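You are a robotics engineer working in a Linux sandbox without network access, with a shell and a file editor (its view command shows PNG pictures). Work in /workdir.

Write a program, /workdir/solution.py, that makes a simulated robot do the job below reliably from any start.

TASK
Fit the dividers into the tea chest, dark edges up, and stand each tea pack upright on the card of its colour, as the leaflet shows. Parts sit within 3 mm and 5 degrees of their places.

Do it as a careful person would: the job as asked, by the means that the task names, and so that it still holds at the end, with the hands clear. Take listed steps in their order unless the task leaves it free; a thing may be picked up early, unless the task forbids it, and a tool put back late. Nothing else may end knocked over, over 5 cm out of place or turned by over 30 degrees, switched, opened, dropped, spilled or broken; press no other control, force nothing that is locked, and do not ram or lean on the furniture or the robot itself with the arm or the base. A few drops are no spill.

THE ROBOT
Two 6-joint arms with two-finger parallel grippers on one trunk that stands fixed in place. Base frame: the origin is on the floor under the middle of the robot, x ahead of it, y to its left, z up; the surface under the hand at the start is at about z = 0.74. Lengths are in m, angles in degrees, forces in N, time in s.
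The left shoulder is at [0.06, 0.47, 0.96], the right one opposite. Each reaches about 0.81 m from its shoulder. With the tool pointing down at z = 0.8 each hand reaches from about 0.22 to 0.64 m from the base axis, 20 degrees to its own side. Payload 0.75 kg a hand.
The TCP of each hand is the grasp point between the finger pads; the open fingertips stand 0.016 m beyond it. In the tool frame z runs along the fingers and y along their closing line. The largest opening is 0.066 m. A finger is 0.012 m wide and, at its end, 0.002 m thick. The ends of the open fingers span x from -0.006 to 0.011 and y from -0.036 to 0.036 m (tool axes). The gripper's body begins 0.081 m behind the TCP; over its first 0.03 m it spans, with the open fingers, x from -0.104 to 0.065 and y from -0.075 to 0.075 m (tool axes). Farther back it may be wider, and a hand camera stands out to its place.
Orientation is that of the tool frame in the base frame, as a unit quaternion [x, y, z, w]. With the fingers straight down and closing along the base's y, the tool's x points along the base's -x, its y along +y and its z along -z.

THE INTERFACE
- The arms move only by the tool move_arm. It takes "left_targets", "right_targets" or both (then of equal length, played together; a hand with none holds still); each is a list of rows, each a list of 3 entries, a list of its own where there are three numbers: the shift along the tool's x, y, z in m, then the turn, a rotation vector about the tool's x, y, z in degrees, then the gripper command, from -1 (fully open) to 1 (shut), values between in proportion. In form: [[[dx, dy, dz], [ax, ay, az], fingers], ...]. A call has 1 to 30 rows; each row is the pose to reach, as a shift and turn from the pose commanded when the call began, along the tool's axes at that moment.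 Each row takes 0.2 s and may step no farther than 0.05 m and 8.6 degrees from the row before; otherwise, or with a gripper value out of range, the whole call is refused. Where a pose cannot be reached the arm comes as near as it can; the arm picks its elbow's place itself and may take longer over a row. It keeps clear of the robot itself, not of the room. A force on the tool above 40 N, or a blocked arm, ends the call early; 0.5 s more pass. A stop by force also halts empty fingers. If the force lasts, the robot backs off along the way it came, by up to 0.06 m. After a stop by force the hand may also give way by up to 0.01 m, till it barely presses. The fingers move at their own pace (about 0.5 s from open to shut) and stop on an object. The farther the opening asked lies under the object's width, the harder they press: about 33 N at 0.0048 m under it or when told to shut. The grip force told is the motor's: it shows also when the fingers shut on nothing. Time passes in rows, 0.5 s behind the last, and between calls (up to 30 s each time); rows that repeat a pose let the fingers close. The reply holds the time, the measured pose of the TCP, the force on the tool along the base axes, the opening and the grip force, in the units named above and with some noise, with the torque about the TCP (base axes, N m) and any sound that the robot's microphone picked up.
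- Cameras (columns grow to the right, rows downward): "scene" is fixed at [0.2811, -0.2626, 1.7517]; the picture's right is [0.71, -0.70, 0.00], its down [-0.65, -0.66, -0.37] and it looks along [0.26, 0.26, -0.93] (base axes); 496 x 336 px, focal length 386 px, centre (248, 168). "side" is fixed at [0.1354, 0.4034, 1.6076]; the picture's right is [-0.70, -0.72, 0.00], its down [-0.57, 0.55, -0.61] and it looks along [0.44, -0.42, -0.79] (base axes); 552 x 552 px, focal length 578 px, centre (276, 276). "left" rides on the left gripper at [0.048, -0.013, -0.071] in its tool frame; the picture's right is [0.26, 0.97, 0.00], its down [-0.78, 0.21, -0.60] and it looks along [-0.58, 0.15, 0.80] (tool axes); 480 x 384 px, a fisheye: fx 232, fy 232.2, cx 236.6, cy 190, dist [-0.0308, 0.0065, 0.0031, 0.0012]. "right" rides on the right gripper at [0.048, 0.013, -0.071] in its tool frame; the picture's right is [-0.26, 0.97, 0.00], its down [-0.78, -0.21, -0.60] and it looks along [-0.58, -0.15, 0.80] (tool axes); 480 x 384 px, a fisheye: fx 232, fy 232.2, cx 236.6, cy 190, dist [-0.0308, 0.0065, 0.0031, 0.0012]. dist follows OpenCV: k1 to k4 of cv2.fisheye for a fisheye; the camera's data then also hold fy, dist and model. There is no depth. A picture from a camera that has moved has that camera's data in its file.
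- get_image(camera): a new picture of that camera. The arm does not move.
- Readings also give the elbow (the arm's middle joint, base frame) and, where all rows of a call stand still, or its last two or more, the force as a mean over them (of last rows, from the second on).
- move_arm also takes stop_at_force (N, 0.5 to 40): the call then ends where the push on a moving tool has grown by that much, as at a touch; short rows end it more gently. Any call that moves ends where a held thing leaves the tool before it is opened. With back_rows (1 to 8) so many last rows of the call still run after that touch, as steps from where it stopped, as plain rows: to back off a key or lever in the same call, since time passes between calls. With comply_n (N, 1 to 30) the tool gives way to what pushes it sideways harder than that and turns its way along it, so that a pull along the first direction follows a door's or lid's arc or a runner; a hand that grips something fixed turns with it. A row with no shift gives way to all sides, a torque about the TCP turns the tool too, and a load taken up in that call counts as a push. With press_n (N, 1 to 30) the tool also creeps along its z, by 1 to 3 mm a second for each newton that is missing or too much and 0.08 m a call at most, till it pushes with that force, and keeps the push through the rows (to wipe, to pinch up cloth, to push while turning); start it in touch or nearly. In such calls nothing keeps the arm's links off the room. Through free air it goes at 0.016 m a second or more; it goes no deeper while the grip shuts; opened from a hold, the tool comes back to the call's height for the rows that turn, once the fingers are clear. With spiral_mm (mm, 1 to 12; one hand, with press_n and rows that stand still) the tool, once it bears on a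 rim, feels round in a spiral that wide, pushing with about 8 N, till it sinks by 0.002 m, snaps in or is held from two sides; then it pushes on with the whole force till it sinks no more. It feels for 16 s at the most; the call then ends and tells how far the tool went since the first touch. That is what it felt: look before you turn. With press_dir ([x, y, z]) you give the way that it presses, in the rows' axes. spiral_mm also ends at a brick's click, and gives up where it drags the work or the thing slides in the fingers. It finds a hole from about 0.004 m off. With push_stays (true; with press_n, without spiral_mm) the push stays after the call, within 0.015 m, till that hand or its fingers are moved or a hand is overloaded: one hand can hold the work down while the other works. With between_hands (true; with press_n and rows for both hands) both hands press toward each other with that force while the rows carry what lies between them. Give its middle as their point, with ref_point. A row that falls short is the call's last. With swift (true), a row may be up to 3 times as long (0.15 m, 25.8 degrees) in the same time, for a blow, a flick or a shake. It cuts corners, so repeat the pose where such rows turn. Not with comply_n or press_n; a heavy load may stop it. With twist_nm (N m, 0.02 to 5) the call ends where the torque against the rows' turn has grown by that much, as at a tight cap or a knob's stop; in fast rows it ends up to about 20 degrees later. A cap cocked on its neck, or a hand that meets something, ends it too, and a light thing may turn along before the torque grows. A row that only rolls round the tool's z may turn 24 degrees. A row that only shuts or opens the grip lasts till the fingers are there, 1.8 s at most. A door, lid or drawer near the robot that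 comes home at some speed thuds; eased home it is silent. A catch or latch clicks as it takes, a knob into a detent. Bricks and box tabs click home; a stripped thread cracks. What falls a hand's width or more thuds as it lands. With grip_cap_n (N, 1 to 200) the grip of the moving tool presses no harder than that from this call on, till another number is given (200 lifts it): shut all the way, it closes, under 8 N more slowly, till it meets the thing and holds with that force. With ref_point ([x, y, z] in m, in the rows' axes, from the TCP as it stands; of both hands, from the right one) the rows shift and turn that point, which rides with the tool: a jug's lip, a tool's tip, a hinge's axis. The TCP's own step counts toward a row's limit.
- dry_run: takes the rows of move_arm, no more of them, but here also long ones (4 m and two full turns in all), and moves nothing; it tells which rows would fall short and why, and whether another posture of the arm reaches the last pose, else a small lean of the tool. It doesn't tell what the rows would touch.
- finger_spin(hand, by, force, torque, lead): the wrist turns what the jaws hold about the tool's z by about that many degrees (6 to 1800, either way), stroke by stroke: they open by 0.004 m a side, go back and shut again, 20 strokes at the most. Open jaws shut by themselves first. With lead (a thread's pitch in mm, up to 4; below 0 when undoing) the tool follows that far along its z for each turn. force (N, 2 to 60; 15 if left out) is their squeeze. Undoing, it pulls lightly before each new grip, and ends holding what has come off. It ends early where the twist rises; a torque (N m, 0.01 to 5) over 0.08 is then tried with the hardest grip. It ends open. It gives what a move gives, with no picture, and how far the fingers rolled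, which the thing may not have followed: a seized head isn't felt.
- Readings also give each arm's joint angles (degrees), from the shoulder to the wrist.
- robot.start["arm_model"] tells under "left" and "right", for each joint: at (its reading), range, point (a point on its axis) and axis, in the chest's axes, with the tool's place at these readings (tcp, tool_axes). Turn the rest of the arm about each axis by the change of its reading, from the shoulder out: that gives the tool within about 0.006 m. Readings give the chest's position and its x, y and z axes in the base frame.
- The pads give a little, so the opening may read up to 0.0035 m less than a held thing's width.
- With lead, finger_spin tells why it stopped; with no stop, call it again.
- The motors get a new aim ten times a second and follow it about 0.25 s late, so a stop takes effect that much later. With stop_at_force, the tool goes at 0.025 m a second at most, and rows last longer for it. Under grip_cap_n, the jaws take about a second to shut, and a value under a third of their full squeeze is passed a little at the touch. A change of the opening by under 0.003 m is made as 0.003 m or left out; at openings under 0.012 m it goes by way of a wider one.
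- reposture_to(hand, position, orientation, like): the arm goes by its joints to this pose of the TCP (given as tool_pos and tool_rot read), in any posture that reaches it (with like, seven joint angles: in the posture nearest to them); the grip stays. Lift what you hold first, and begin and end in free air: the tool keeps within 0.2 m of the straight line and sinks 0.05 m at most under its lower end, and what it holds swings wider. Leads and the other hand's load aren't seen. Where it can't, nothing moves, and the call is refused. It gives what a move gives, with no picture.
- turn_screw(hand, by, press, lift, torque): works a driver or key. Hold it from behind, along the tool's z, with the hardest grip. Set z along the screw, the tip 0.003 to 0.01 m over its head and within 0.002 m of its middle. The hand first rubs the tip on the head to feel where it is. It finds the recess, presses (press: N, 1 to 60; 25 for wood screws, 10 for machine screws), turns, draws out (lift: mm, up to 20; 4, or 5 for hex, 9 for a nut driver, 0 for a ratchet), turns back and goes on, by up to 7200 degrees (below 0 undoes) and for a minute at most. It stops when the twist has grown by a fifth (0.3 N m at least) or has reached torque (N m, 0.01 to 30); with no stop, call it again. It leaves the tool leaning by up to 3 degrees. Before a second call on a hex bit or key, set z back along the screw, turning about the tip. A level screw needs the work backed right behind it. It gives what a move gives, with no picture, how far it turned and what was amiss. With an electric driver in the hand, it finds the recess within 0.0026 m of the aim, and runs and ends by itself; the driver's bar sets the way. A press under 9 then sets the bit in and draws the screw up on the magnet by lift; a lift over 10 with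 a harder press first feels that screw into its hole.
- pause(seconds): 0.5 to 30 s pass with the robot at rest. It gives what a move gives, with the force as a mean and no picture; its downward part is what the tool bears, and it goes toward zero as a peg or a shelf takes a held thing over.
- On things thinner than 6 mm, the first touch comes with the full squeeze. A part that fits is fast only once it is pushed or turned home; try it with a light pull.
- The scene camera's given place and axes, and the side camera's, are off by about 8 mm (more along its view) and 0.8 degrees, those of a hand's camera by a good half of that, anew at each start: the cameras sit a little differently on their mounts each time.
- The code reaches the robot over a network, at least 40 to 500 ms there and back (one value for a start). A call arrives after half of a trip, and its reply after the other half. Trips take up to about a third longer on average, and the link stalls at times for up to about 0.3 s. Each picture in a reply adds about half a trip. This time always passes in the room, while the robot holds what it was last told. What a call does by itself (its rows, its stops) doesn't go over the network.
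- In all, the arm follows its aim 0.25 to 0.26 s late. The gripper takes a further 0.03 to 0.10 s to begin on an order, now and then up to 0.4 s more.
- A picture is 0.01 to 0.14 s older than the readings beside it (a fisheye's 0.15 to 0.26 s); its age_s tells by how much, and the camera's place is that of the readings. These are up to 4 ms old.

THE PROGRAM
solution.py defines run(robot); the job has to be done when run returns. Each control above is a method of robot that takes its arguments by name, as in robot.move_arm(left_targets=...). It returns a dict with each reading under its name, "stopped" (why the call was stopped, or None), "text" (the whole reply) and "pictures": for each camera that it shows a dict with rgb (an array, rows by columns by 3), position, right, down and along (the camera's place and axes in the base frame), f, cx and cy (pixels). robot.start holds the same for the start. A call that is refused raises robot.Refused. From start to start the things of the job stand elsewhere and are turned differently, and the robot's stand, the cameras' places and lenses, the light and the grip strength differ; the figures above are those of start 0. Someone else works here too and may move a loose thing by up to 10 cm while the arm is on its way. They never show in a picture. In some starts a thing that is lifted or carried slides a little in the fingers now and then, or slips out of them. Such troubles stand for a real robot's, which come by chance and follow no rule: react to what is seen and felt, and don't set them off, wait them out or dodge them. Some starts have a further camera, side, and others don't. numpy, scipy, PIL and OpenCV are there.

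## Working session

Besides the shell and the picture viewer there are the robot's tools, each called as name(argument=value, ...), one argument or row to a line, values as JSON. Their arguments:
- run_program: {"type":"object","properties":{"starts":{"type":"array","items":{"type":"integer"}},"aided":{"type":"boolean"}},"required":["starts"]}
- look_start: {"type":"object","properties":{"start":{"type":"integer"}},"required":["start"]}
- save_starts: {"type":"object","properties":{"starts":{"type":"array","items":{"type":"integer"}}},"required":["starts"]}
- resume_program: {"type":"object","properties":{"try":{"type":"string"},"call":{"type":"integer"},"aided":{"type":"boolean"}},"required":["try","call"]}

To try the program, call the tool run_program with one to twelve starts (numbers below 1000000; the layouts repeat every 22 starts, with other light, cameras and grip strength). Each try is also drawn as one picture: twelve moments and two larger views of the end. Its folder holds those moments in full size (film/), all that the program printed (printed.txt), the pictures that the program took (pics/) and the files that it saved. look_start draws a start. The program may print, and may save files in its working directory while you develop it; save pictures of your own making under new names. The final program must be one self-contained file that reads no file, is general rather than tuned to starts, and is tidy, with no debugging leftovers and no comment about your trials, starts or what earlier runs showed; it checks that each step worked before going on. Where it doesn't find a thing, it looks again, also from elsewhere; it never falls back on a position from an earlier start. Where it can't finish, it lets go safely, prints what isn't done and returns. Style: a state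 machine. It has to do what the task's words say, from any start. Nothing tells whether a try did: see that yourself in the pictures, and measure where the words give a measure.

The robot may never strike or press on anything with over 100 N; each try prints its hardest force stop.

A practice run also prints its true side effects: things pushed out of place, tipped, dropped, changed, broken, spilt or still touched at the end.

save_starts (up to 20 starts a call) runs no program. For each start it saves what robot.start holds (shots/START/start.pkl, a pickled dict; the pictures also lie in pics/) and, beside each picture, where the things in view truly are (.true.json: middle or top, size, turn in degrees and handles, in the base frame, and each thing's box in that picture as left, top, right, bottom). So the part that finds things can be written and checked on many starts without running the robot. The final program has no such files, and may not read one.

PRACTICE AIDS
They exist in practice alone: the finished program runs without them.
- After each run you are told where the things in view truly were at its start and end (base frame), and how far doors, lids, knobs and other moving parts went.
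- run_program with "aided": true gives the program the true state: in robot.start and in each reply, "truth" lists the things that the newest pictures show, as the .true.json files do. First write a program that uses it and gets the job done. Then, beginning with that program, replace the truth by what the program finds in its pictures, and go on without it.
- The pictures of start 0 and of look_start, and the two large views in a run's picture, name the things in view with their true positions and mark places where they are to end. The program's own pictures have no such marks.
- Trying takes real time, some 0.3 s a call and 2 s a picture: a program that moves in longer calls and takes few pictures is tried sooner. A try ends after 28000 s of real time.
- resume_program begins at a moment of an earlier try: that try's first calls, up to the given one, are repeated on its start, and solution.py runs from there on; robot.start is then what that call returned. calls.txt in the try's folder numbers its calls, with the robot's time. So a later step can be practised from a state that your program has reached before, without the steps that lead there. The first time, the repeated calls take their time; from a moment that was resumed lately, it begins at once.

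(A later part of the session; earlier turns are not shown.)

run_program(
  starts=[82,91,89,90,70,95],
  aided=true,
)

```text
start 82: the program ran to its end; ended at 309 s after 193 calls; force stops 0; side effects: none; picture: runs/040_start82/film.png
truly, at the start (base frame, m): long divider middle [0.615, 0.227, 0.773], turned -91.0 degrees; short divider middle [0.435, 0.229, 0.773], turned -91.0 degrees; short divider middle [0.495, 0.228, 0.773], turned -91.0 degrees; short divider middle [0.555, 0.227, 0.773], turned -91.0 degrees; black tea pack middle [0.539, -0.444, 0.785], turned -90.0 degrees; blue tea pack middle [0.438, -0.279, 0.785], turned -94.0 degrees; green tea pack middle [0.641, -0.364, 0.785], turned -94.0 degrees; yellow tea pack middle [0.437, -0.443, 0.785], turned -91.0 degrees; red tea pack middle [0.54, -0.28, 0.785], turned -93.0 degrees; orange tea pack middle [0.642, -0.282, 0.785], turned -92.0 degrees; purple tea pack middle [0.437, -0.361, 0.785], turned -89.0 degrees; white tea pack middle [0.548, -0.347, 0.785], turned -102.0 degrees; tea chest middle [0.497, -0.067, 0.77], turned -91.0 degrees; tea tray middle [0.539, -0.362, 0.746], turned -91.0 degrees; divider holder middle [0.525, 0.228, 0.753], turned -91.0 degrees; divider tray middle [0.545, 0.227, 0.746], turned -91.0 degrees
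truly, at the end (base frame, m): long divider middle [0.615, 0.227, 0.773], turned -91.0 degrees; short divider middle [0.435, 0.229, 0.773], turned -91.0 degrees; short divider middle [0.495, 0.228, 0.773], turned -91.0 degrees; short divider middle [0.555, 0.227, 0.773], turned -91.0 degrees; black tea pack middle [0.323, -0.238, 0.772], turned 30.0 degrees; blue tea pack middle [0.438, -0.279, 0.785], turned -94.0 degrees; green tea pack middle [0.641, -0.364, 0.785], turned -94.0 degrees; yellow tea pack middle [0.437, -0.443, 0.785], turned -91.0 degrees; red tea pack middle [0.54, -0.28, 0.785], turned -93.0 degrees; orange tea pack middle [0.642, -0.282, 0.785], turned -92.0 degrees; purple tea pack middle [0.437, -0.361, 0.785], turned -89.0 degrees; white tea pack middle [0.548, -0.347, 0.785], turned -102.0 degrees; cocoa drink box middle [0.189, -0.859, 0.757], turned 1.0 degrees; raisin box middle [0.314, -0.86, 0.75], turned -3.0 degrees; breakfast tray middle [0.45, 0.703, 0.749], turned -91.0 degrees
fit_part: toppled y
lettering black pack 0.008007204
grip ((0, 0), 1) 18.0
stand False [ 0.32 -0.24  0.74] 119.99999999999999 26.717858205865635
stand_pack_up: the black pack needs another hold to be stood up
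lettering black pack 0.0035794002
grip ((0, 0), 1) 18.0
stand False [ 0.32 -0.24  0.74] 119.99999999999999 26.98489277280566
stand_pack_up: the black pack needs another hold to be stood up
lettering black pack 0.020251641
grip ((0, 0), 1) 18.0
stand False [ 0.32 -0.24  0.74] 119.99999999999999 26.988927471710802
stand_pack_up: the black pack needs another hold to be stood up
lettering black pack 0.018221868
grip ((0, 0), 1) 18.0
pick_fallen_pack: the right arm stopped: stopped in row 5 (right hand): the held thing left the tool; the commanded pose is now the measured one
lettering black pack 0.01989914
grip ((0, 180), 1) 18.0
stand False [ 0.32 -0.24  0.74] 119.99999999999999 26.98341173957761
stand_pack_up: the black pack needs another hold to be stood up
GAVE UP

start 91: the program ran to its end; ended at 273 s after 143 calls; force stops 0; side effects: none; picture: runs/040_start91/film.png
truly, at the start (base frame, m): long divider middle [0.55, 0.304, 0.773], turned -76.0 degrees; short divider middle [0.375, 0.26, 0.773], turned -76.0 degrees; short divider middle [0.433, 0.275, 0.773], turned -76.0 degrees; short divider middle [0.492, 0.289, 0.773], turned -76.0 degrees; black tea pack middle [0.645, -0.385, 0.785], turned -76.0 degrees; blue tea pack middle [0.51, -0.248, 0.785], turned -80.0 degrees; green tea pack middle [0.727, -0.282, 0.785], turned -80.0 degrees; yellow tea pack middle [0.546, -0.408, 0.785], turned -77.0 degrees; red tea pack middle [0.609, -0.225, 0.785], turned -79.0 degrees; orange tea pack middle [0.708, -0.202, 0.785], turned -78.0 degrees; purple tea pack middle [0.528, -0.328, 0.785], turned -75.0 degrees; white tea pack middle [0.627, -0.305, 0.785], turned -74.0 degrees; cocoa drink box middle [0.402, -0.869, 0.757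], turned 15.0 degrees; raisin box middle [0.524, -0.841, 0.75], turned 11.0 degrees; cheese pack middle [0.636, -0.816, 0.75], turned 14.0 degrees; tea chest middle [0.518, -0.027, 0.77], turned -77.0 degrees
truly, at the end (base frame, m): long divider middle [0.55, 0.304, 0.773], turned -76.0 degrees; short divider middle [0.375, 0.26, 0.773], turned -76.0 degrees; short divider middle [0.433, 0.275, 0.773], turned -76.0 degrees; short divider middle [0.492, 0.289, 0.773], turned -76.0 degrees; black tea pack middle [0.284, -0.438, 0.772], turned -61.0 degrees; blue tea pack middle [0.51, -0.248, 0.785], turned -80.0 degrees; green tea pack middle [0.727, -0.282, 0.785], turned -80.0 degrees; yellow tea pack middle [0.546, -0.408, 0.785], turned -77.0 degrees; red tea pack middle [0.609, -0.225, 0.785], turned -79.0 degrees; orange tea pack middle [0.708, -0.202, 0.785], turned -78.0 degrees; purple tea pack middle [0.528, -0.328, 0.785], turned -75.0 degrees; white tea pack middle [0.627, -0.305, 0.785], turned -74.0 degrees; breakfast tray middle [0.293, 0.711, 0.749], turned -77.0 degrees
fit_part: toppled y
lettering black pack 0.00900164
grip ((0, 0), 1) 18.0
stand False [ 0.28 -0.44  0.74] 29.999999999999996 26.76929579380038
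stand_pack_up: the black pack needs another hold to be stood up
seek_part: the right arm stopped: out of reach
seek_part: the right arm does not reach [ 0.18 -0.41  0.89]
pick_fallen_pack: the right arm does not reach [ 0.17 -0.51  0.87]
pick_fallen_pack: the right arm does not reach [ 0.16 -0.51  0.87]
pick_fallen_pack: the right arm does not reach [ 0.16 -0.51  0.87]
pick_fallen_pack: the right arm does not reach [ 0.16 -0.51  0.87]
GAVE UP

start 89: the program ran to its end; ended at 373 s after 233 calls; force stops 0; side effects: none; picture: runs/040_start89/film.png
truly, at the start (base frame, m): long divider middle [0.628, 0.297, 0.773], turned -92.0 degrees; short divider middle [0.448, 0.303, 0.773], turned -92.0 degrees; short divider middle [0.508, 0.301, 0.773], turned -92.0 degrees; short divider middle [0.568, 0.299, 0.773], turned -92.0 degrees; black tea pack middle [0.536, -0.372, 0.785], turned -91.0 degrees; blue tea pack middle [0.439, -0.205, 0.785], turned -95.0 degrees; green tea pack middle [0.64, -0.294, 0.785], turned -95.0 degrees; yellow tea pack middle [0.434, -0.369, 0.785], turned -92.0 degrees; red tea pack middle [0.541, -0.208, 0.785], turned -94.0 degrees; orange tea pack middle [0.643, -0.212, 0.785], turned -93.0 degrees; purple tea pack middle [0.437, -0.287, 0.785], turned -90.0 degrees; white tea pack middle [0.539, -0.29, 0.785], turned -89.0 degrees; tea chest middle [0.503, 0.006, 0.77], turned -92.0 degrees; tea tray middle [0.539, -0.29, 0.746], turned -92.0 degrees; divider holder middle [0.538, 0.3, 0.753], turned -92.0 degrees; divider tray middle [0.558, 0.299, 0.746], turned -92.0 degrees
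truly, at the end (base frame, m): long divider middle [0.628, 0.297, 0.773], turned -92.0 degrees; short divider middle [0.448, 0.303, 0.773], turned -92.0 degrees; short divider middle [0.508, 0.301, 0.773], turned -92.0 degrees; short divider middle [0.568, 0.299, 0.773], turned -92.0 degrees; black tea pack middle [0.362, 0.06, 0.792], turned -85.0 degrees; blue tea pack middle [0.283, -0.357, 0.757], turned 72.0 degrees; green tea pack middle [0.64, -0.294, 0.785], turned -95.0 degrees; yellow tea pack middle [0.434, -0.369, 0.785], turned -92.0 degrees; red tea pack middle [0.541, -0.208, 0.785], turned -94.0 degrees; orange tea pack middle [0.643, -0.212, 0.785], turned -93.0 degrees; purple tea pack middle [0.437, -0.287, 0.785], turned -90.0 degrees; white tea pack middle [0.539, -0.29, 0.785], turned -89.0 degrees; cocoa drink box middle [0.177, -0.779, 0.757], turned 0.0 degrees; raisin box middle [0.302, -0.783, 0.75], turned -4.0 degrees; cheese pack middle [0.417, -0.787, 0.75], turned -1.0 degrees; breakfast tray middle [0.473, 0.777, 0.749], turned -92.0 degrees
fit_part: toppled y
lettering black pack 0.0071153906
grip ((0, 0), 1) 18.0
stand False [ 0.28 -0.44  0.74] 59.99999999999999 26.983557543598977
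stand_pack_up: the black pack needs another hold to be stood up
lettering black pack 0.0018881251
grip ((20, 0), 1) 24.0
stand True [ 0.28 -0.32  0.74] -90.00000000000001 23.495036460105858
fit_part: toppled x
lettering blue pack 0.020177748
grip ((0, 0), -1) 18.0
stand False [ 0.28 -0.36  0.74] 0.0 22.185345438669415
stand_pack_up: the blue pack needs another hold to be stood up
pick_fallen_pack: the right arm stopped: out of reach
pick_fallen_pack: the right arm stopped: out of reach
pick_fallen_pack: the right arm stopped: out of reach
pick_fallen_pack: the right arm stopped: out of reach
GAVE UP

start 90: the program ran to its end; ended at 483 s after 272 calls; force stops 0; side effects: tc green is still touched; picture: runs/040_start90/film.png
truly, at the start (base frame, m): long divider middle [0.647, 0.193, 0.773], turned -101.0 degrees; short divider middle [0.47, 0.227, 0.773], turned -101.0 degrees; short divider middle [0.529, 0.216, 0.773], turned -101.0 degrees; short divider middle [0.588, 0.204, 0.773], turned -101.0 degrees; black tea pack middle [0.478, -0.457, 0.785], turned -98.0 degrees; blue tea pack middle [0.404, -0.278, 0.785], turned -102.0 degrees; green tea pack middle [0.592, -0.392, 0.785], turned -102.0 degrees; yellow tea pack middle [0.377, -0.44, 0.785], turned -99.0 degrees; red tea pack middle [0.504, -0.295, 0.785], turned -101.0 degrees; orange tea pack middle [0.605, -0.311, 0.785], turned -100.0 degrees; purple tea pack middle [0.39, -0.359, 0.785], turned -97.0 degrees; white tea pack middle [0.503, -0.365, 0.785], turned 45.0 degrees; tea chest middle [0.494, -0.077, 0.77], turned -99.0 degrees; divider holder middle [0.558, 0.21, 0.753], turned -101.0 degrees; tea tray middle [0.491, -0.376, 0.746], turned -99.0 degrees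; divider tray middle [0.578, 0.206, 0.746], turned -101.0 degrees
truly, at the end (base frame, m): long divider middle [0.647, 0.193, 0.773], turned -101.0 degrees; short divider middle [0.47, 0.227, 0.773], turned -101.0 degrees; short divider middle [0.529, 0.216, 0.773], turned -101.0 degrees; short divider middle [0.588, 0.204, 0.773], turned -101.0 degrees; black tea pack middle [0.369, 0.044, 0.792], turned -88.0 degrees; blue tea pack middle [0.368, -0.003, 0.792], turned 93.0 degrees; green tea pack middle [0.591, -0.393, 0.894], turned -103.0 degrees; yellow tea pack middle [0.377, -0.44, 0.785], turned -99.0 degrees; red tea pack middle [0.504, -0.295, 0.785], turned -101.0 degrees; orange tea pack middle [0.605, -0.311, 0.785], turned -100.0 degrees; purple tea pack middle [0.39, -0.36, 0.785], turned -96.0 degrees; white tea pack middle [0.503, -0.365, 0.785], turned 45.0 degrees; tea tray middle [0.491, -0.376, 0.746], turned -99.0 degrees; tea chest leaflet middle [0.811, -0.117, 0.873], turned -100.0 degrees
fit_part: toppled y
lettering black pack 0.0042453874
grip ((0, 0), 1) 18.0
stand False [ 0.28 -0.2   0.74] -30.00000000000003 26.737300159277893
stand_pack_up: the black pack needs another hold to be stood up
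lettering black pack 0.01284446
grip ((20, 0), 1) 24.0
stand True [ 0.6  -0.2   0.74] -30.00000000000003 24.96260993054033
fit_part: toppled x
lettering blue pack 0.00828745
grip ((0, 0), -1) 18.0
stand False [ 0.28 -0.2   0.74] -59.99999999999999 22.625729642665483
stand_pack_up: the blue pack needs another hold to be stood up
lettering blue pack 0.3196707
grip ((20, 0), -1) 17.170856099627755
pick_fallen_pack: the fingers missed the blue pack
lettering blue pack 0.3865422
grip ((20, 0), 1) 24.0
stand True [ 0.6  -0.2   0.74] -30.00000000000003 24.876742352927
both recovered [('black tea pack', 0), ('blue tea pack', 0)]

start 70: the program ran to its end; ended at 401 s after 240 calls; force stops 0; side effects: none; picture: runs/040_start70/film.png
truly, at the start (base frame, m): long divider middle [0.58, 0.294, 0.773], turned -78.0 degrees; short divider middle [0.403, 0.258, 0.773], turned -78.0 degrees; short divider middle [0.462, 0.27, 0.773], turned -78.0 degrees; short divider middle [0.521, 0.282, 0.773], turned -78.0 degrees; black tea pack middle [0.628, -0.375, 0.785], turned -80.0 degrees; blue tea pack middle [0.5, -0.23, 0.785], turned -84.0 degrees; green tea pack middle [0.715, -0.277, 0.785], turned -84.0 degrees; yellow tea pack middle [0.527, -0.391, 0.785], turned -81.0 degrees; red tea pack middle [0.601, -0.213, 0.785], turned -83.0 degrees; orange tea pack middle [0.702, -0.196, 0.785], turned -82.0 degrees; purple tea pack middle [0.514, -0.31, 0.785], turned -79.0 degrees; white tea pack middle [0.615, -0.294, 0.785], turned -78.0 degrees; divider holder middle [0.492, 0.276, 0.753], turned -78.0 degrees; tea chest middle [0.522, -0.01, 0.77], turned -81.0 degrees; cocoa drink box middle [0.357, -0.844, 0.757], turned 11.0 degrees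; divider tray middle [0.511, 0.28, 0.746], turned -78.0 degrees
truly, at the end (base frame, m): long divider middle [0.58, 0.294, 0.773], turned -78.0 degrees; short divider middle [0.403, 0.258, 0.773], turned -78.0 degrees; short divider middle [0.462, 0.27, 0.773], turned -78.0 degrees; short divider middle [0.521, 0.282, 0.773], turned -78.0 degrees; black tea pack middle [0.37, 0.053, 0.792], turned -88.0 degrees; blue tea pack middle [0.28, -0.36, 0.757], turned 120.0 degrees; green tea pack middle [0.715, -0.277, 0.785], turned -84.0 degrees; yellow tea pack middle [0.528, -0.391, 0.785], turned -81.0 degrees; red tea pack middle [0.601, -0.213, 0.785], turned -83.0 degrees; orange tea pack middle [0.702, -0.196, 0.785], turned -82.0 degrees; purple tea pack middle [0.514, -0.31, 0.785], turned -79.0 degrees; white tea pack middle [0.615, -0.294, 0.785], turned -78.0 degrees; breakfast tray middle [0.341, 0.74, 0.749], turned -81.0 degrees; cocoa drink box middle [0.357, -0.844, 0.757], turned 11.0 degrees; raisin box middle [0.48, -0.823, 0.75], turned 7.0 degrees
fit_part: toppled y
lettering black pack 0.0020997692
grip ((0, 0), 1) 18.0
stand False [ 0.28 -0.44  0.74] 59.99999999999999 26.81737079312345
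stand_pack_up: the black pack needs another hold to be stood up
seek_part: the right arm stopped: out of reach
seek_part: the right arm does not reach [ 0.19 -0.43  0.89]
lettering black pack 0.0058404487
grip ((50, 180), 1) 25.5
stand True [ 0.36 -0.36  0.74] 59.99999999999999 25.03326627090364
fit_part: toppled x
lettering blue pack 0.057913147
grip ((0, 0), -1) 18.0
stand False [ 0.28 -0.36  0.74] 29.999999999999996 24.43781130541847
stand_pack_up: the blue pack needs another hold to be stood up
pick_fallen_pack: the right arm does not reach [ 0.17 -0.42  0.87]
pick_fallen_pack: the right arm does not reach [ 0.16 -0.42  0.87]
pick_fallen_pack: the right arm does not reach [ 0.16 -0.42  0.87]
pick_fallen_pack: the right arm does not reach [ 0.16 -0.42  0.87]
GAVE UP

start 95: the program ran to its end; ended at 243 s after 130 calls; force stops 0; side effects: none; picture: runs/040_start95/film.png
truly, at the start (base frame, m): long divider middle [0.696, 0.295, 0.773], turned -100.0 degrees; short divider middle [0.518, 0.327, 0.773], turned -100.0 degrees; short divider middle [0.578, 0.317, 0.773], turned -100.0 degrees; short divider middle [0.637, 0.306, 0.773], turned -100.0 degrees; black tea pack middle [0.507, -0.354, 0.785], turned -99.0 degrees; blue tea pack middle [0.436, -0.174, 0.785], turned -103.0 degrees; green tea pack middle [0.622, -0.291, 0.785], turned -103.0 degrees; yellow tea pack middle [0.407, -0.335, 0.785], turned -100.0 degrees; red tea pack middle [0.536, -0.192, 0.785], turned -102.0 degrees; orange tea pack middle [0.637, -0.21, 0.785], turned -101.0 degrees; purple tea pack middle [0.422, -0.255, 0.785], turned -98.0 degrees; white tea pack middle [0.496, -0.276, 0.785], turned 18.0 degrees; tea chest middle [0.53, 0.025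, 0.77], turned -100.0 degrees; tea tray middle [0.522, -0.273, 0.746], turned -100.0 degrees; divider holder middle [0.607, 0.311, 0.753], turned -100.0 degrees
truly, at the end (base frame, m): long divider middle [0.696, 0.295, 0.773], turned -100.0 degrees; short divider middle [0.518, 0.327, 0.773], turned -100.0 degrees; short divider middle [0.578, 0.317, 0.773], turned -100.0 degrees; short divider middle [0.637, 0.306, 0.773], turned -100.0 degrees; black tea pack middle [0.272, -0.444, 0.772], turned 60.0 degrees; blue tea pack middle [0.436, -0.174, 0.785], turned -103.0 degrees; green tea pack middle [0.622, -0.291, 0.785], turned -103.0 degrees; yellow tea pack middle [0.407, -0.335, 0.785], turned -100.0 degrees; red tea pack middle [0.536, -0.192, 0.785], turned -102.0 degrees; orange tea pack middle [0.637, -0.21, 0.785], turned -101.0 degrees; purple tea pack middle [0.422, -0.255, 0.785], turned -98.0 degrees; white tea pack middle [0.496, -0.276, 0.785], turned 18.0 degrees; raisin box middle [0.217, -0.726, 0.75], turned -12.0 degrees; cocoa drink box middle [0.094, -0.704, 0.757], turned -8.0 degrees; cheese pack middle [0.33, -0.746, 0.75], turned -9.0 degrees
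fit_part: toppled y
lettering black pack 0.021524344
grip ((0, 0), 1) 18.0
stand False [ 0.28 -0.44  0.74] -30.00000000000003 26.906771542520314
stand_pack_up: the black pack needs another hold to be stood up
pick_fallen_pack: the right arm does not reach [ 0.16 -0.37  0.87]
pick_fallen_pack: the right arm does not reach [ 0.16 -0.38  0.87]
pick_fallen_pack: the right arm does not reach [ 0.16 -0.38  0.87]
pick_fallen_pack: the right arm does not reach [ 0.16 -0.37  0.87]
GAVE UP
```

```bash
cd /workdir && ls && wc -l src/* && cat src/60_skills.py
```

```text
an1.pkl
an1.py
an2.py
base_dev.py
build.sh
bundle.py
chestfit.pkl
cmp.py
collect.py
devtail.py
dv.py
e1.py
ed.py
endcheck.py
ex.py
exp1.py
exp2.py
exp3.py
exp_drop.py
exp_park.py
fc.py
fc2.py
final_v1.py
fing0.pkl
fing1.pkl
first.py
fitchest.py
fitfinger.py
fsets.py
held.py
kin.py
kinfit.pkl
lib.py
mont.py
moved.py
off.pkl
oor.py
pics
pics.py
reach.py
replay.py
runs
seeks.py
shots
show.py
solution.py
src
src_v1
src_v2
src_v3
src_v4
src_v5
start0
sv.py
t_a.py
t_b1.py
t_b2.py
t_c2.py
t_c3.py
t_c4.py
t_c5.py
t_c6.py
t_c7.py
t_cal.py
t_collect.py
t_dims.py
t_dims2.py
t_dims3.py
t_dims4.py
t_dv.py
t_first.py
t_held.py
t_held2.py
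t_home.py
t_joint.py
t_k1.py
t_k2.py
t_kin.py
t_lag.py
t_lag2.py
t_lag3.py
t_lag4.py
t_lay.py
t_off.py
t_off2.py
t_p2.py
t_packs.py
t_r1.py
t_r2.py
t_scene.py
t_seek.py
t_sv.py
t_weak.py
t_z.py
tail_drop.py
tail_dry.py
tail_faces.py
tail_far.py
tail_sv.py
tail_topple.py
tr.sh
trace.py
trall.sh
truth.py
tt.py
unused.py
v
views.pkl
vis.py
weak.py
   95 src/10_geometry.py
  323 src/20_vision.py
  166 src/30_parts.py
  212 src/40_arm.py
  299 src/50_world.py
  428 src/60_skills.py
  309 src/90_job.py
 1832 total


# ---------------------------------------------------------------- handling

CLEAR = TABLE + 0.13
WORK_X = 0.325
SEAT_DEPTH = LINING_TOP - FLOOR
STANDING_ROOM = (0.26, 0.62, -0.46, -0.02)
# The way (x, y, z, roll) round a pack that fills the whole opening: one finger goes down first and shoves it along.
STRADDLE = ((-3, 5, 12, 12), (-3, 5, -8, 12), (-3, -2, -8, 12), (-3, -9, -8, 0), (15, -10, -22, 0))


def ease(arm, *targets):
    """The least slack of the joints at these poses; more than a few degrees is worth nothing."""
    return min(7.0, *map(arm.linkage.slack, targets))


def within_reach(arm, target):
    """The target, drawn toward the shoulder if that gives the joints some slack."""
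    way = unit(arm.linkage.shoulder[:2] - target[:2, 3])
    drawn = (shift(*pull * way) @ target for pull in np.arange(0, 0.25, 0.008))
    return next((frame for frame in drawn if arm.linkage.slack(frame) >= 4), target)


def lifted(arm, frame, height):
    return within_reach(arm, shift(z=max(0.0, height - frame[2, 3])) @ frame)


def lift_clear(arm, height=CLEAR, pace=12.0):
    arm.move(lifted(arm, arm.frame, height), pace=pace)


def travel(arm, target, height=CLEAR, pace=40.0):
    """Go to the target, crossing the bench at this height or above and turning the way that suits the joints."""
    start, end = lifted(arm, arm.frame, height), lifted(arm, target, height)
    middle = arm.linkage.forward((arm.angles + arm.linkage.solve(end, arm.linkage.zero)) / 2)[0]
    middle[:3, 3] = (start + end)[:3, 3] / 2
    turning = [within_reach(arm, middle)] if gap(start, end)[1] > 45 else []
    arm.move(start, *turning, end, target, pace=pace)


def park(arm):
    """Take the hand out of the way to its own side, in two stages if the robot finds no way in one."""
    place = shift(0.22, arm.sign * 0.62, 1.0) @ DOWN
    try:
        arm.swing(place)
    except arm.robot.Refused:
        travel(arm, shift(0.12, -arm.sign * 0.15) @ place)
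        arm.swing(place)


def hover(world, arm, thing, hold, height):
    """Go above a thing and find it from there."""
    travel(arm, within_reach(arm, offset(z=height) @ thing.frame @ hold))
    world.find(arm.look(), thing)


def shut(arm, thing, width, force):
    arm.grip(0.0, force)
    if abs(arm.width - width) > 4.5:
        raise Setback(f"the fingers missed the {thing.name}")


def descend(world, arm, thing, hold, width, force, height):
    """Come down on a thing, looking at the height (mm) and at the bottom, and shut the fingers on it."""
    for level, tolerance in (offset(z=height), 3.0), (np.eye(4), 2.0):
        arm.settle(level @ thing.frame @ hold, tolerance - 0.7)
        world.find(arm.look(), thing)
        if arm.miss(level @ thing.frame @ hold) > 15:
            raise Setback(f"the {thing.name} has moved")
        arm.settle(level @ thing.frame @ hold, tolerance)
    if arm.miss(thing.frame @ hold) > 5:
        raise Setback(f"the fingers do not get round the {thing.name}")
    shut(arm, thing, width, force)


def grasp(world, arm, thing, hold, width, opening, force, heights):
    arm.opening = opening
    hover(world, arm, thing, hold, heights[0])
    descend(world, arm, thing, hold, width, force, heights[1])


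def choose_hold(world, arm, part):
    """The best way to hold an upright part, which is the same from either end."""
    def merit(choice):
        frame, hold = choice
        targets = [offset(z=height) @ place @ hold
                   for place in (frame, world.chest.frame @ part.seat) for height in (0, 55)]
        cramp = min(0.0, world.room(part, frame @ hold, part.OPENING) - 1)
        return ease(arm, *targets) + 2 * cramp - gap(frame, part.frame)[1] / 45

    part.frame, hold = max(product([part.frame, part.frame @ turn("z", 180)], map(part.hold, part.LEANS)), key=merit)
    return hold


def easiest_hold(arm, part, frame, depth=16.0):
    holds = (part.hold(lean, depth) for lean in part.LEANS)
    return max(holds, key=lambda hold: ease(arm, frame @ hold, offset(z=55) @ frame @ hold))


def pick(world, arm, part):
    """Take an upright part and lift it clear of its neighbours."""
    arm.opening = part.OPENING
    for _ in range(3):
        hold = choose_hold(world, arm, part)
        expected = part.frame
        hover(world, arm, part, hold, part.DEPTH + 55)
        if np.less(gap(expected, part.frame), (0.012, 12)).all():
            break
    descend(world, arm, part, hold, part.WIDTH, part.FORCE, part.DEPTH + 12)
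    part.origin = part.frame
    part.ride(arm)
    arm.move(offset(z=25) @ arm.frame, within_reach(arm, offset(z=part.LIFT) @ arm.frame), pace=12.0)


def pick_flat(world, arm, divider, attempt):
    """Take a divider that has fallen on its face, in another way at each attempt."""
    def merit(hold):
        tool = offset(z=4) @ divider.frame @ hold
        return ease(arm, tool, offset(z=45) @ tool) + 2 * min(5.0, world.room(divider, tool, opening))

    opening = DIVIDER_TOP + 9
    hold = sorted(divider.flat_holds(), key=merit, reverse=True)[2 * attempt]
    grasp(world, arm, divider, hold, DIVIDER_TOP, opening, divider.FORCE, (70, 25))
    divider.origin = divider.frame
    divider.ride(arm)
    lift_clear(arm)


def hand_over(world, left, right, divider):
    """The right hand takes, by its faces, a divider that the left one holds across its height."""
    if inverse(divider.local)[0, 3] < 0:
        divider.local = divider.local @ turn("z", 180)
    if divider.length == LONG:
        divider.seat = offset(z=FLOOR) @ turn("z", 90)
    held, hold = inverse(divider.local), easiest_hold(right, divider, world.chest.frame @ divider.seat, divider.DEPTH)
    meetings = (shift(WORK_X, 0, CLEAR + 0.1) @ turn("xyz", angles) @ turn("z", flip) for flip, *angles
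                in product((0, 180), (30, 45, 60), (-20, 0, 20), range(-60, 61, 20)))
    meeting = max(meetings, key=lambda frame: min(left.linkage.slack(frame @ held), right.linkage.slack(frame @ hold)))
    travel(left, meeting @ held, meeting[2, 3], pace=25.0)
    try:
        right.opening = divider.OPENING
        travel(right, divider.frame @ offset(z=70) @ hold)
        for height in (35, 0):
            world.find(right.look(), divider)
            right.settle(divider.frame @ offset(z=height) @ hold)
        shut(right, divider, divider.WIDTH, divider.FORCE)
        divider.ride(right)
    finally:
        free = left if divider.carrier is right else right
        free.grip(FULL_OPENING)
        free.move(free.frame @ offset(z=-70), pace=12.0)
        park(free)


def find_top(world, arm, pack):
    """Tell the ends of a lying pack apart, the nearer one first: only its top bears lettering."""
    if carry(inverse(pack.frame), arm.linkage.shoulder)[2] < 0:
        pack.swap_ends()
    for _ in range(2):
        face = pack.frame @ pack.upper_face()[0]
        place = shift(*face[:2, 3], max(CLEAR - 0.02, face[2, 3] + 0.03)) @ turn("z", heading(face) + 180)
        travel(arm, within_reach(arm, max((place @ offset(2 * lean - 120) @ leaning(lean) for lean in (20, 5, -10)),
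                                          key=lambda tool: ease(arm, tool))), CLEAR + 0.05)
        view = arm.look()
        world.find(view, pack)
        lettering = world.lettering(view, pack)
        print("lettering", pack.name, lettering)  # DEV
        if lettering is None or lettering < 0.11:
            pack.swap_ends()
        if lettering is not None:
            return
    raise Setback(f"the ends of the {pack.name} are hidden")


def pick_toppled(world, arm, pack, attempt):
    """Take a lying pack, if possible with the wrist tipped toward its top, in another way at each attempt."""
    def hold(grip, x=15, y=0, z=-22, roll=0):
        (lean, spin), side = grip
        pivot = offset(0, side * FULL_OPENING / 2)
        rolled = offset(x, side * y, z) @ pivot @ turn("x", -side * roll) @ inverse(pivot)
        return face @ rolled @ turn("y", lean) @ turn("z", spin) @ leaning(0)

    def merit(grip):
        tools = [pack.frame @ hold(grip, *step) for step in path]
        room = min(8.0, *(world.room(pack, tool, arm.opening) for tool in tools))
        slack, lean = ease(arm, *tools, offset(z=120) @ tools[-1]), grip[0][0]
        return (slack > 1) * (slack + 2 * room + lean / 20 - 5 * (lean <= 0))

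    arm.opening = FULL_OPENING
    find_top(world, arm, pack)
    face, width = pack.upper_face()
    tight = width > pack.OPENING
    arm.opening, path = (FULL_OPENING, STRADDLE) if tight else (pack.OPENING, [()])
    grips = [grip for grip in product(pack.TIPPED, (-1, 1) if tight else (1,)) if merit(grip) > 0]
    if not grips:
        raise Setback(f"the {pack.name} cannot be taken where it lies")
    grip = sorted(grips, key=merit, reverse=True)[attempt % len(grips)]
    print("grip", grip, merit(grip))  # DEV
    hover(world, arm, pack, hold(grip), 75)
    if tight:
        arm.settle(pack.frame @ hold(grip, *path[0]), 1.5)
        world.find(arm.look(), pack)
        arm.move(*(pack.frame @ hold(grip, *step) for step in path), pace=3.0, free=False)
        shut(arm, pack, width, 2 * pack.FORCE)  # from a lighter grip, opening would be too small a change
        pack.frame = arm.frame @ inverse(hold(grip))
    else:
        descend(world, arm, pack, hold(grip), width, pack.FORCE, 35)
    pack.origin = pack.frame
    pack.ride(arm)
    lift_clear(arm, CLEAR + 0.05)


def set_aside(world, arm, pack):
    """Stand a pack that is held sideways on a free spot; if the hold is too steep for that, lay it there handily."""
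    def free(spot):
        return np.min(world.surroundings(pack, spot).distance(patch(50, 50, 8))) > 4 * MM

    def handy(spot):
        following = shift(*spot[:3, 3]) @ pack.hold(22) if upright else spot @ turn("y", 35) @ leaning(0)
        return ease(arm, following, offset(z=55) @ following) > 5

    def merit(spot):
        tool = spot @ attitude @ inverse(pack.local)
        room = min(20.0, world.room(pack, tool, FULL_OPENING))
        return ease(arm, tool, offset(z=120) @ tool) + room - gap(tool, arm.frame)[1] / 45

    world.find(arm.look(), pack)
    upright, (face, width) = pack.local[2, 2] < -0.2, pack.upper_face()
    attitude = np.eye(4) if upright else offset(z=PACK[:2].sum() - width) @ inverse(face)
    spots = filter(free, (shift(*point) for point in grid(STANDING_ROOM, pack.level, 0.04).reshape(-1, 3)))
    spots = filter(handy, (spot @ turn("z", yaw) for spot in spots for yaw in range(0, 360, 30)))
    spot = max(spots, key=merit, default=None)
    if spot is None:
        raise Setback(f"there is no room to put the {pack.name} down")
    print("stand", upright, spot[:3, 3].round(2), heading(spot), merit(spot))  # DEV
    put_down(arm, pack, spot @ attitude)
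    pack.astray = not upright


def put_down(arm, part, frame):
    target = frame @ inverse(part.local)
    travel(arm, within_reach(arm, offset(z=50) @ target), CLEAR + 0.05, pace=25.0)
    arm.settle(offset(z=15) @ target)
    arm.move(target, pace=4.0, free=False)
    part.ride(None)
    release(arm, arm.width + 12, 60)


def release(arm, opening, rise):
    arm.grip(opening)
    arm.rise(rise, pace=8.0)


def drag(world, arm, thing, goal):
    """Slide a thing that is held by its wall to the goal."""
    target = goal @ inverse(thing.standing()) @ arm.frame
    aim = target
    for _ in range(3):
        if np.linalg.norm((target - arm.frame)[:2, 3]) > 5 * MM:
            arm.move(aim, pace=10.0, free=False)
            aim = shift(*np.clip((target - arm.frame)[:2, 3], -0.025, 0.025)) @ aim
    thing.frame = shift(*(arm.frame - target)[:2, 3]) @ goal
    arm.relax()
    release(arm, 30.0, 70)
    world.locate(arm.look(), thing)


def push(arm, chest, home):
    """Push the chest home with both fingertips. It runs the way that it points, so it is steered."""
    start = chest.standing()
    way = carry(inverse(home), start[:3, 3])
    bearing = np.clip(np.degrees(np.arctan2(-way[1], max(-0.9 * way[0], 0.02))), -20, 20)
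    fingers = offset(-CHEST_X - 3, 0, 45)
    arm.settle(within_reach(arm, start @ offset(-10, 0, 25) @ fingers @ leaning(20)), 3)
    arm.move(within_reach(arm, start @ offset(-10) @ fingers @ leaning(20)), pace=8.0)
    path = [home @ shift(*share * way) @ turn("z", bearing) @ offset(10) @ fingers @ leaning(lean)
            for share, lean in ((0.8, 23), (0.0, 35))]
    arm.move(*(within_reach(arm, target) for target in path), pace=8.0, free=False)
    chest.frame = arm.frame @ inverse(fingers @ leaning(35))
    arm.move(offset(-10) @ arm.frame, offset(-30, 0, 80) @ arm.frame, pace=10.0, free=False)


class Fitting:
    """A part in a hand on its way into its seat; poses are the part's, measured from that seat."""

    def __init__(self, world, arm, part):
        self.world, self.arm, self.part = world, arm, part

    def tool(self, place):
        return self.world.chest.frame @ self.part.seat @ place @ inverse(self.part.local)

    def place(self):
        return inverse(self.world.chest.frame @ self.part.seat) @ self.part.frame

    def look(self):
        if self.arm.width < self.part.WIDTH - 5:
            raise Setback(f"the {self.part.name} has slipped out")
        view = self.arm.look()
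        self.world.locate_held(view, self.part)
        self.world.follow_chest(view)

    def settle(self, place, tolerance, point=(0, 0, 0)):
        self.arm.settle(self.tool(place), tolerance, carry(self.part.local, point), pace=6.0)

    def feel(self, *places, pace=2.0):
        self.arm.move(*map(self.tool, places), pace=pace, free=False)

    def stir(self, top, bottom, radius):
        """Go down in small circles, so that edges that meet slip past each other."""
        angles = np.radians(np.arange(0, 720, 45))
        self.feel(*(offset(radius * np.cos(angle), radius * np.sin(angle), height)
                    for angle, height in zip(angles, np.linspace(top, bottom, len(angles)))), offset(z=bottom))

    def let_go(self):
        self.part.carrier, self.part.local = self.world.chest, self.part.seat
        release(self.arm, self.part.RELEASE, 60)

    def take_again(self):
        arm, part = self.arm, self.part
        hold = easiest_hold(arm, part, part.frame)
        grasp(self.world, arm, part, hold, part.WIDTH, part.RELEASE + 3, part.FORCE, (55, 22))
        part.ride(arm)


class DividerFitting(Fitting):
    """One lower corner goes into its slot first; then the divider swings down into the other."""

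    ENTRY = SEAT_DEPTH - 10

    def cornered(self, x, y, z, lift, swing=0.0):
        """The near lower corner at x, y, z, the far one higher by lift and aside by swing (all in mm)."""
        half = self.part.length / 2
        pitch, yaw = np.degrees(np.arcsin(np.array([lift, swing]) / self.part.length))
        return offset(x - half, y, z) @ turn("z", yaw) @ turn("y", -pitch) @ offset(half)

    def ends(self):
        """How far the two lower corners are from their seats, in mm."""
        points = np.outer((-0.5, 0.5), (self.part.length * MM, 0, 0))
        return (carry(self.place(), points) - points) / MM

    def run(self):
        above = self.cornered(10, 0, SEAT_DEPTH + 20, 32)
        travel(self.arm, self.tool(above), CLEAR, pace=25.0)
        self.look()
        self.settle(above, 2.0)
        self.enter_near_slot()
        self.enter_far_slot()
        self.feel(offset(z=self.ENTRY - 2), offset(z=14), pace=3.0)
        self.finish()

    def enter_near_slot(self):
        """Press the corner to the lining and sweep it across the slot; the slot's floor shows how far it reaches."""
        for sweep, leeway in (1.5, 3.3), (3.0, 4.0), (4.5, 8.0):
            self.settle(self.cornered(10, 0, self.ENTRY, 32), 1.0, (-self.part.length / 2 * MM, 0, 0))
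            path = ((3, 0), (1, sweep), (0, -sweep), (0.5 - sweep, sweep / 2), (0.5 - sweep, 0))
            self.feel(*(self.cornered(x, y, self.ENTRY, 32) for x, y in path))
            self.look()
            x, y, _ = self.ends()[0]
            if x < leeway and abs(y) < 2:
                self.part.local = self.part.local @ offset(min(0.0, 2.0 - x))
                return
        raise Setback(f"the {self.part.name} does not enter its first slot")

    def enter_far_slot(self):
        for sweep in (2.0, 3.5, 5.0):
            path = ((12, 0), (8, 0), (7, sweep), (5, -sweep), (4, sweep / 2), (2, 0))
            self.feel(*(self.cornered(0.5 - sweep, 0, self.ENTRY, lift, swing) for lift, swing in path))
            self.look()
            if self.ends()[:, 2].max() < SEAT_DEPTH - 3:
                return
        raise Setback(f"the {self.part.name} does not enter its second slot")

    def finish(self):
        """Push the divider home, stirring where it catches; the last millimetres are checked once it is let go."""
        for radius, leeway in (0.0, 2), (1.5, 5), (2.5, 8), (3.5, 11):
            height = self.ends()[:, 2].mean()
            if radius or height > 19:
                self.stir(height - 3, height - 10, max(radius, 1.5))
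            if self.ends()[:, 2].mean() < 19:
                self.feel(offset(z=-4), pace=3.0)
            self.look()
            if self.ends()[:, 2].mean() < leeway:
                return self.arm.relax()
        raise Setback(f"the {self.part.name} does not go home")


class PackFitting(Fitting):
    """A pack goes straight down. It drifts a little as the fingers open, so it is aimed off by that much."""

    AIM = offset(0.7, -0.4)

    def run(self):
        above = within_reach(self.arm, self.tool(offset(-8, -8, PACK[2] + 14)))
        travel(self.arm, above, self.arm.frame[2, 3], pace=25.0)
        self.look()
        self.enter()
        self.finish()

    def enter(self):
        """Go below the rim. A pack that catches on an edge tips in the fingers, toward the side where there is room."""
        aim = np.zeros(2)
        for _ in range(4):
            self.settle(offset(*aim, SEAT_DEPTH + 9), 1.5)
            self.look()
            self.settle(offset(*aim, SEAT_DEPTH + 7), 1.2)
            self.feel(offset(*aim, SEAT_DEPTH - 12), pace=4.0)
            if self.place()[2, 3] > (SEAT_DEPTH - 5) * MM:
                self.stir(SEAT_DEPTH - 3, SEAT_DEPTH - 12, 2.5)
            self.look()
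            height, tilt = gap(self.place(), np.eye(4))
            if height / MM + tilt < SEAT_DEPTH - 5:
                return
            aim = np.clip(aim + 25 * self.place()[:2, 2], -3, 3)
        raise Setback(f"the {self.part.name} does not enter its compartment")

    def finish(self):
        """Lower the pack till it nearly stands, or till the fingers fill the gap to a neighbour."""
        height = 2.0
        if any(pack.carrier is self.world.chest and gap(pack.seat, self.part.seat)[0] < 1.1 * PITCH * MM
               for pack in self.world.packs):
            height = max(height, PACK[2] - carry(inverse(self.part.local), FINGER_WAIST)[2] / MM)
        self.feel(offset(z=height + 3), pace=5.0)
        for _ in range(3):
            self.look()
            self.settle(self.AIM @ offset(z=height), 0.8)
            if np.linalg.norm((self.place() - self.AIM)[:2, 3]) < 1.2 * MM:
                return
```

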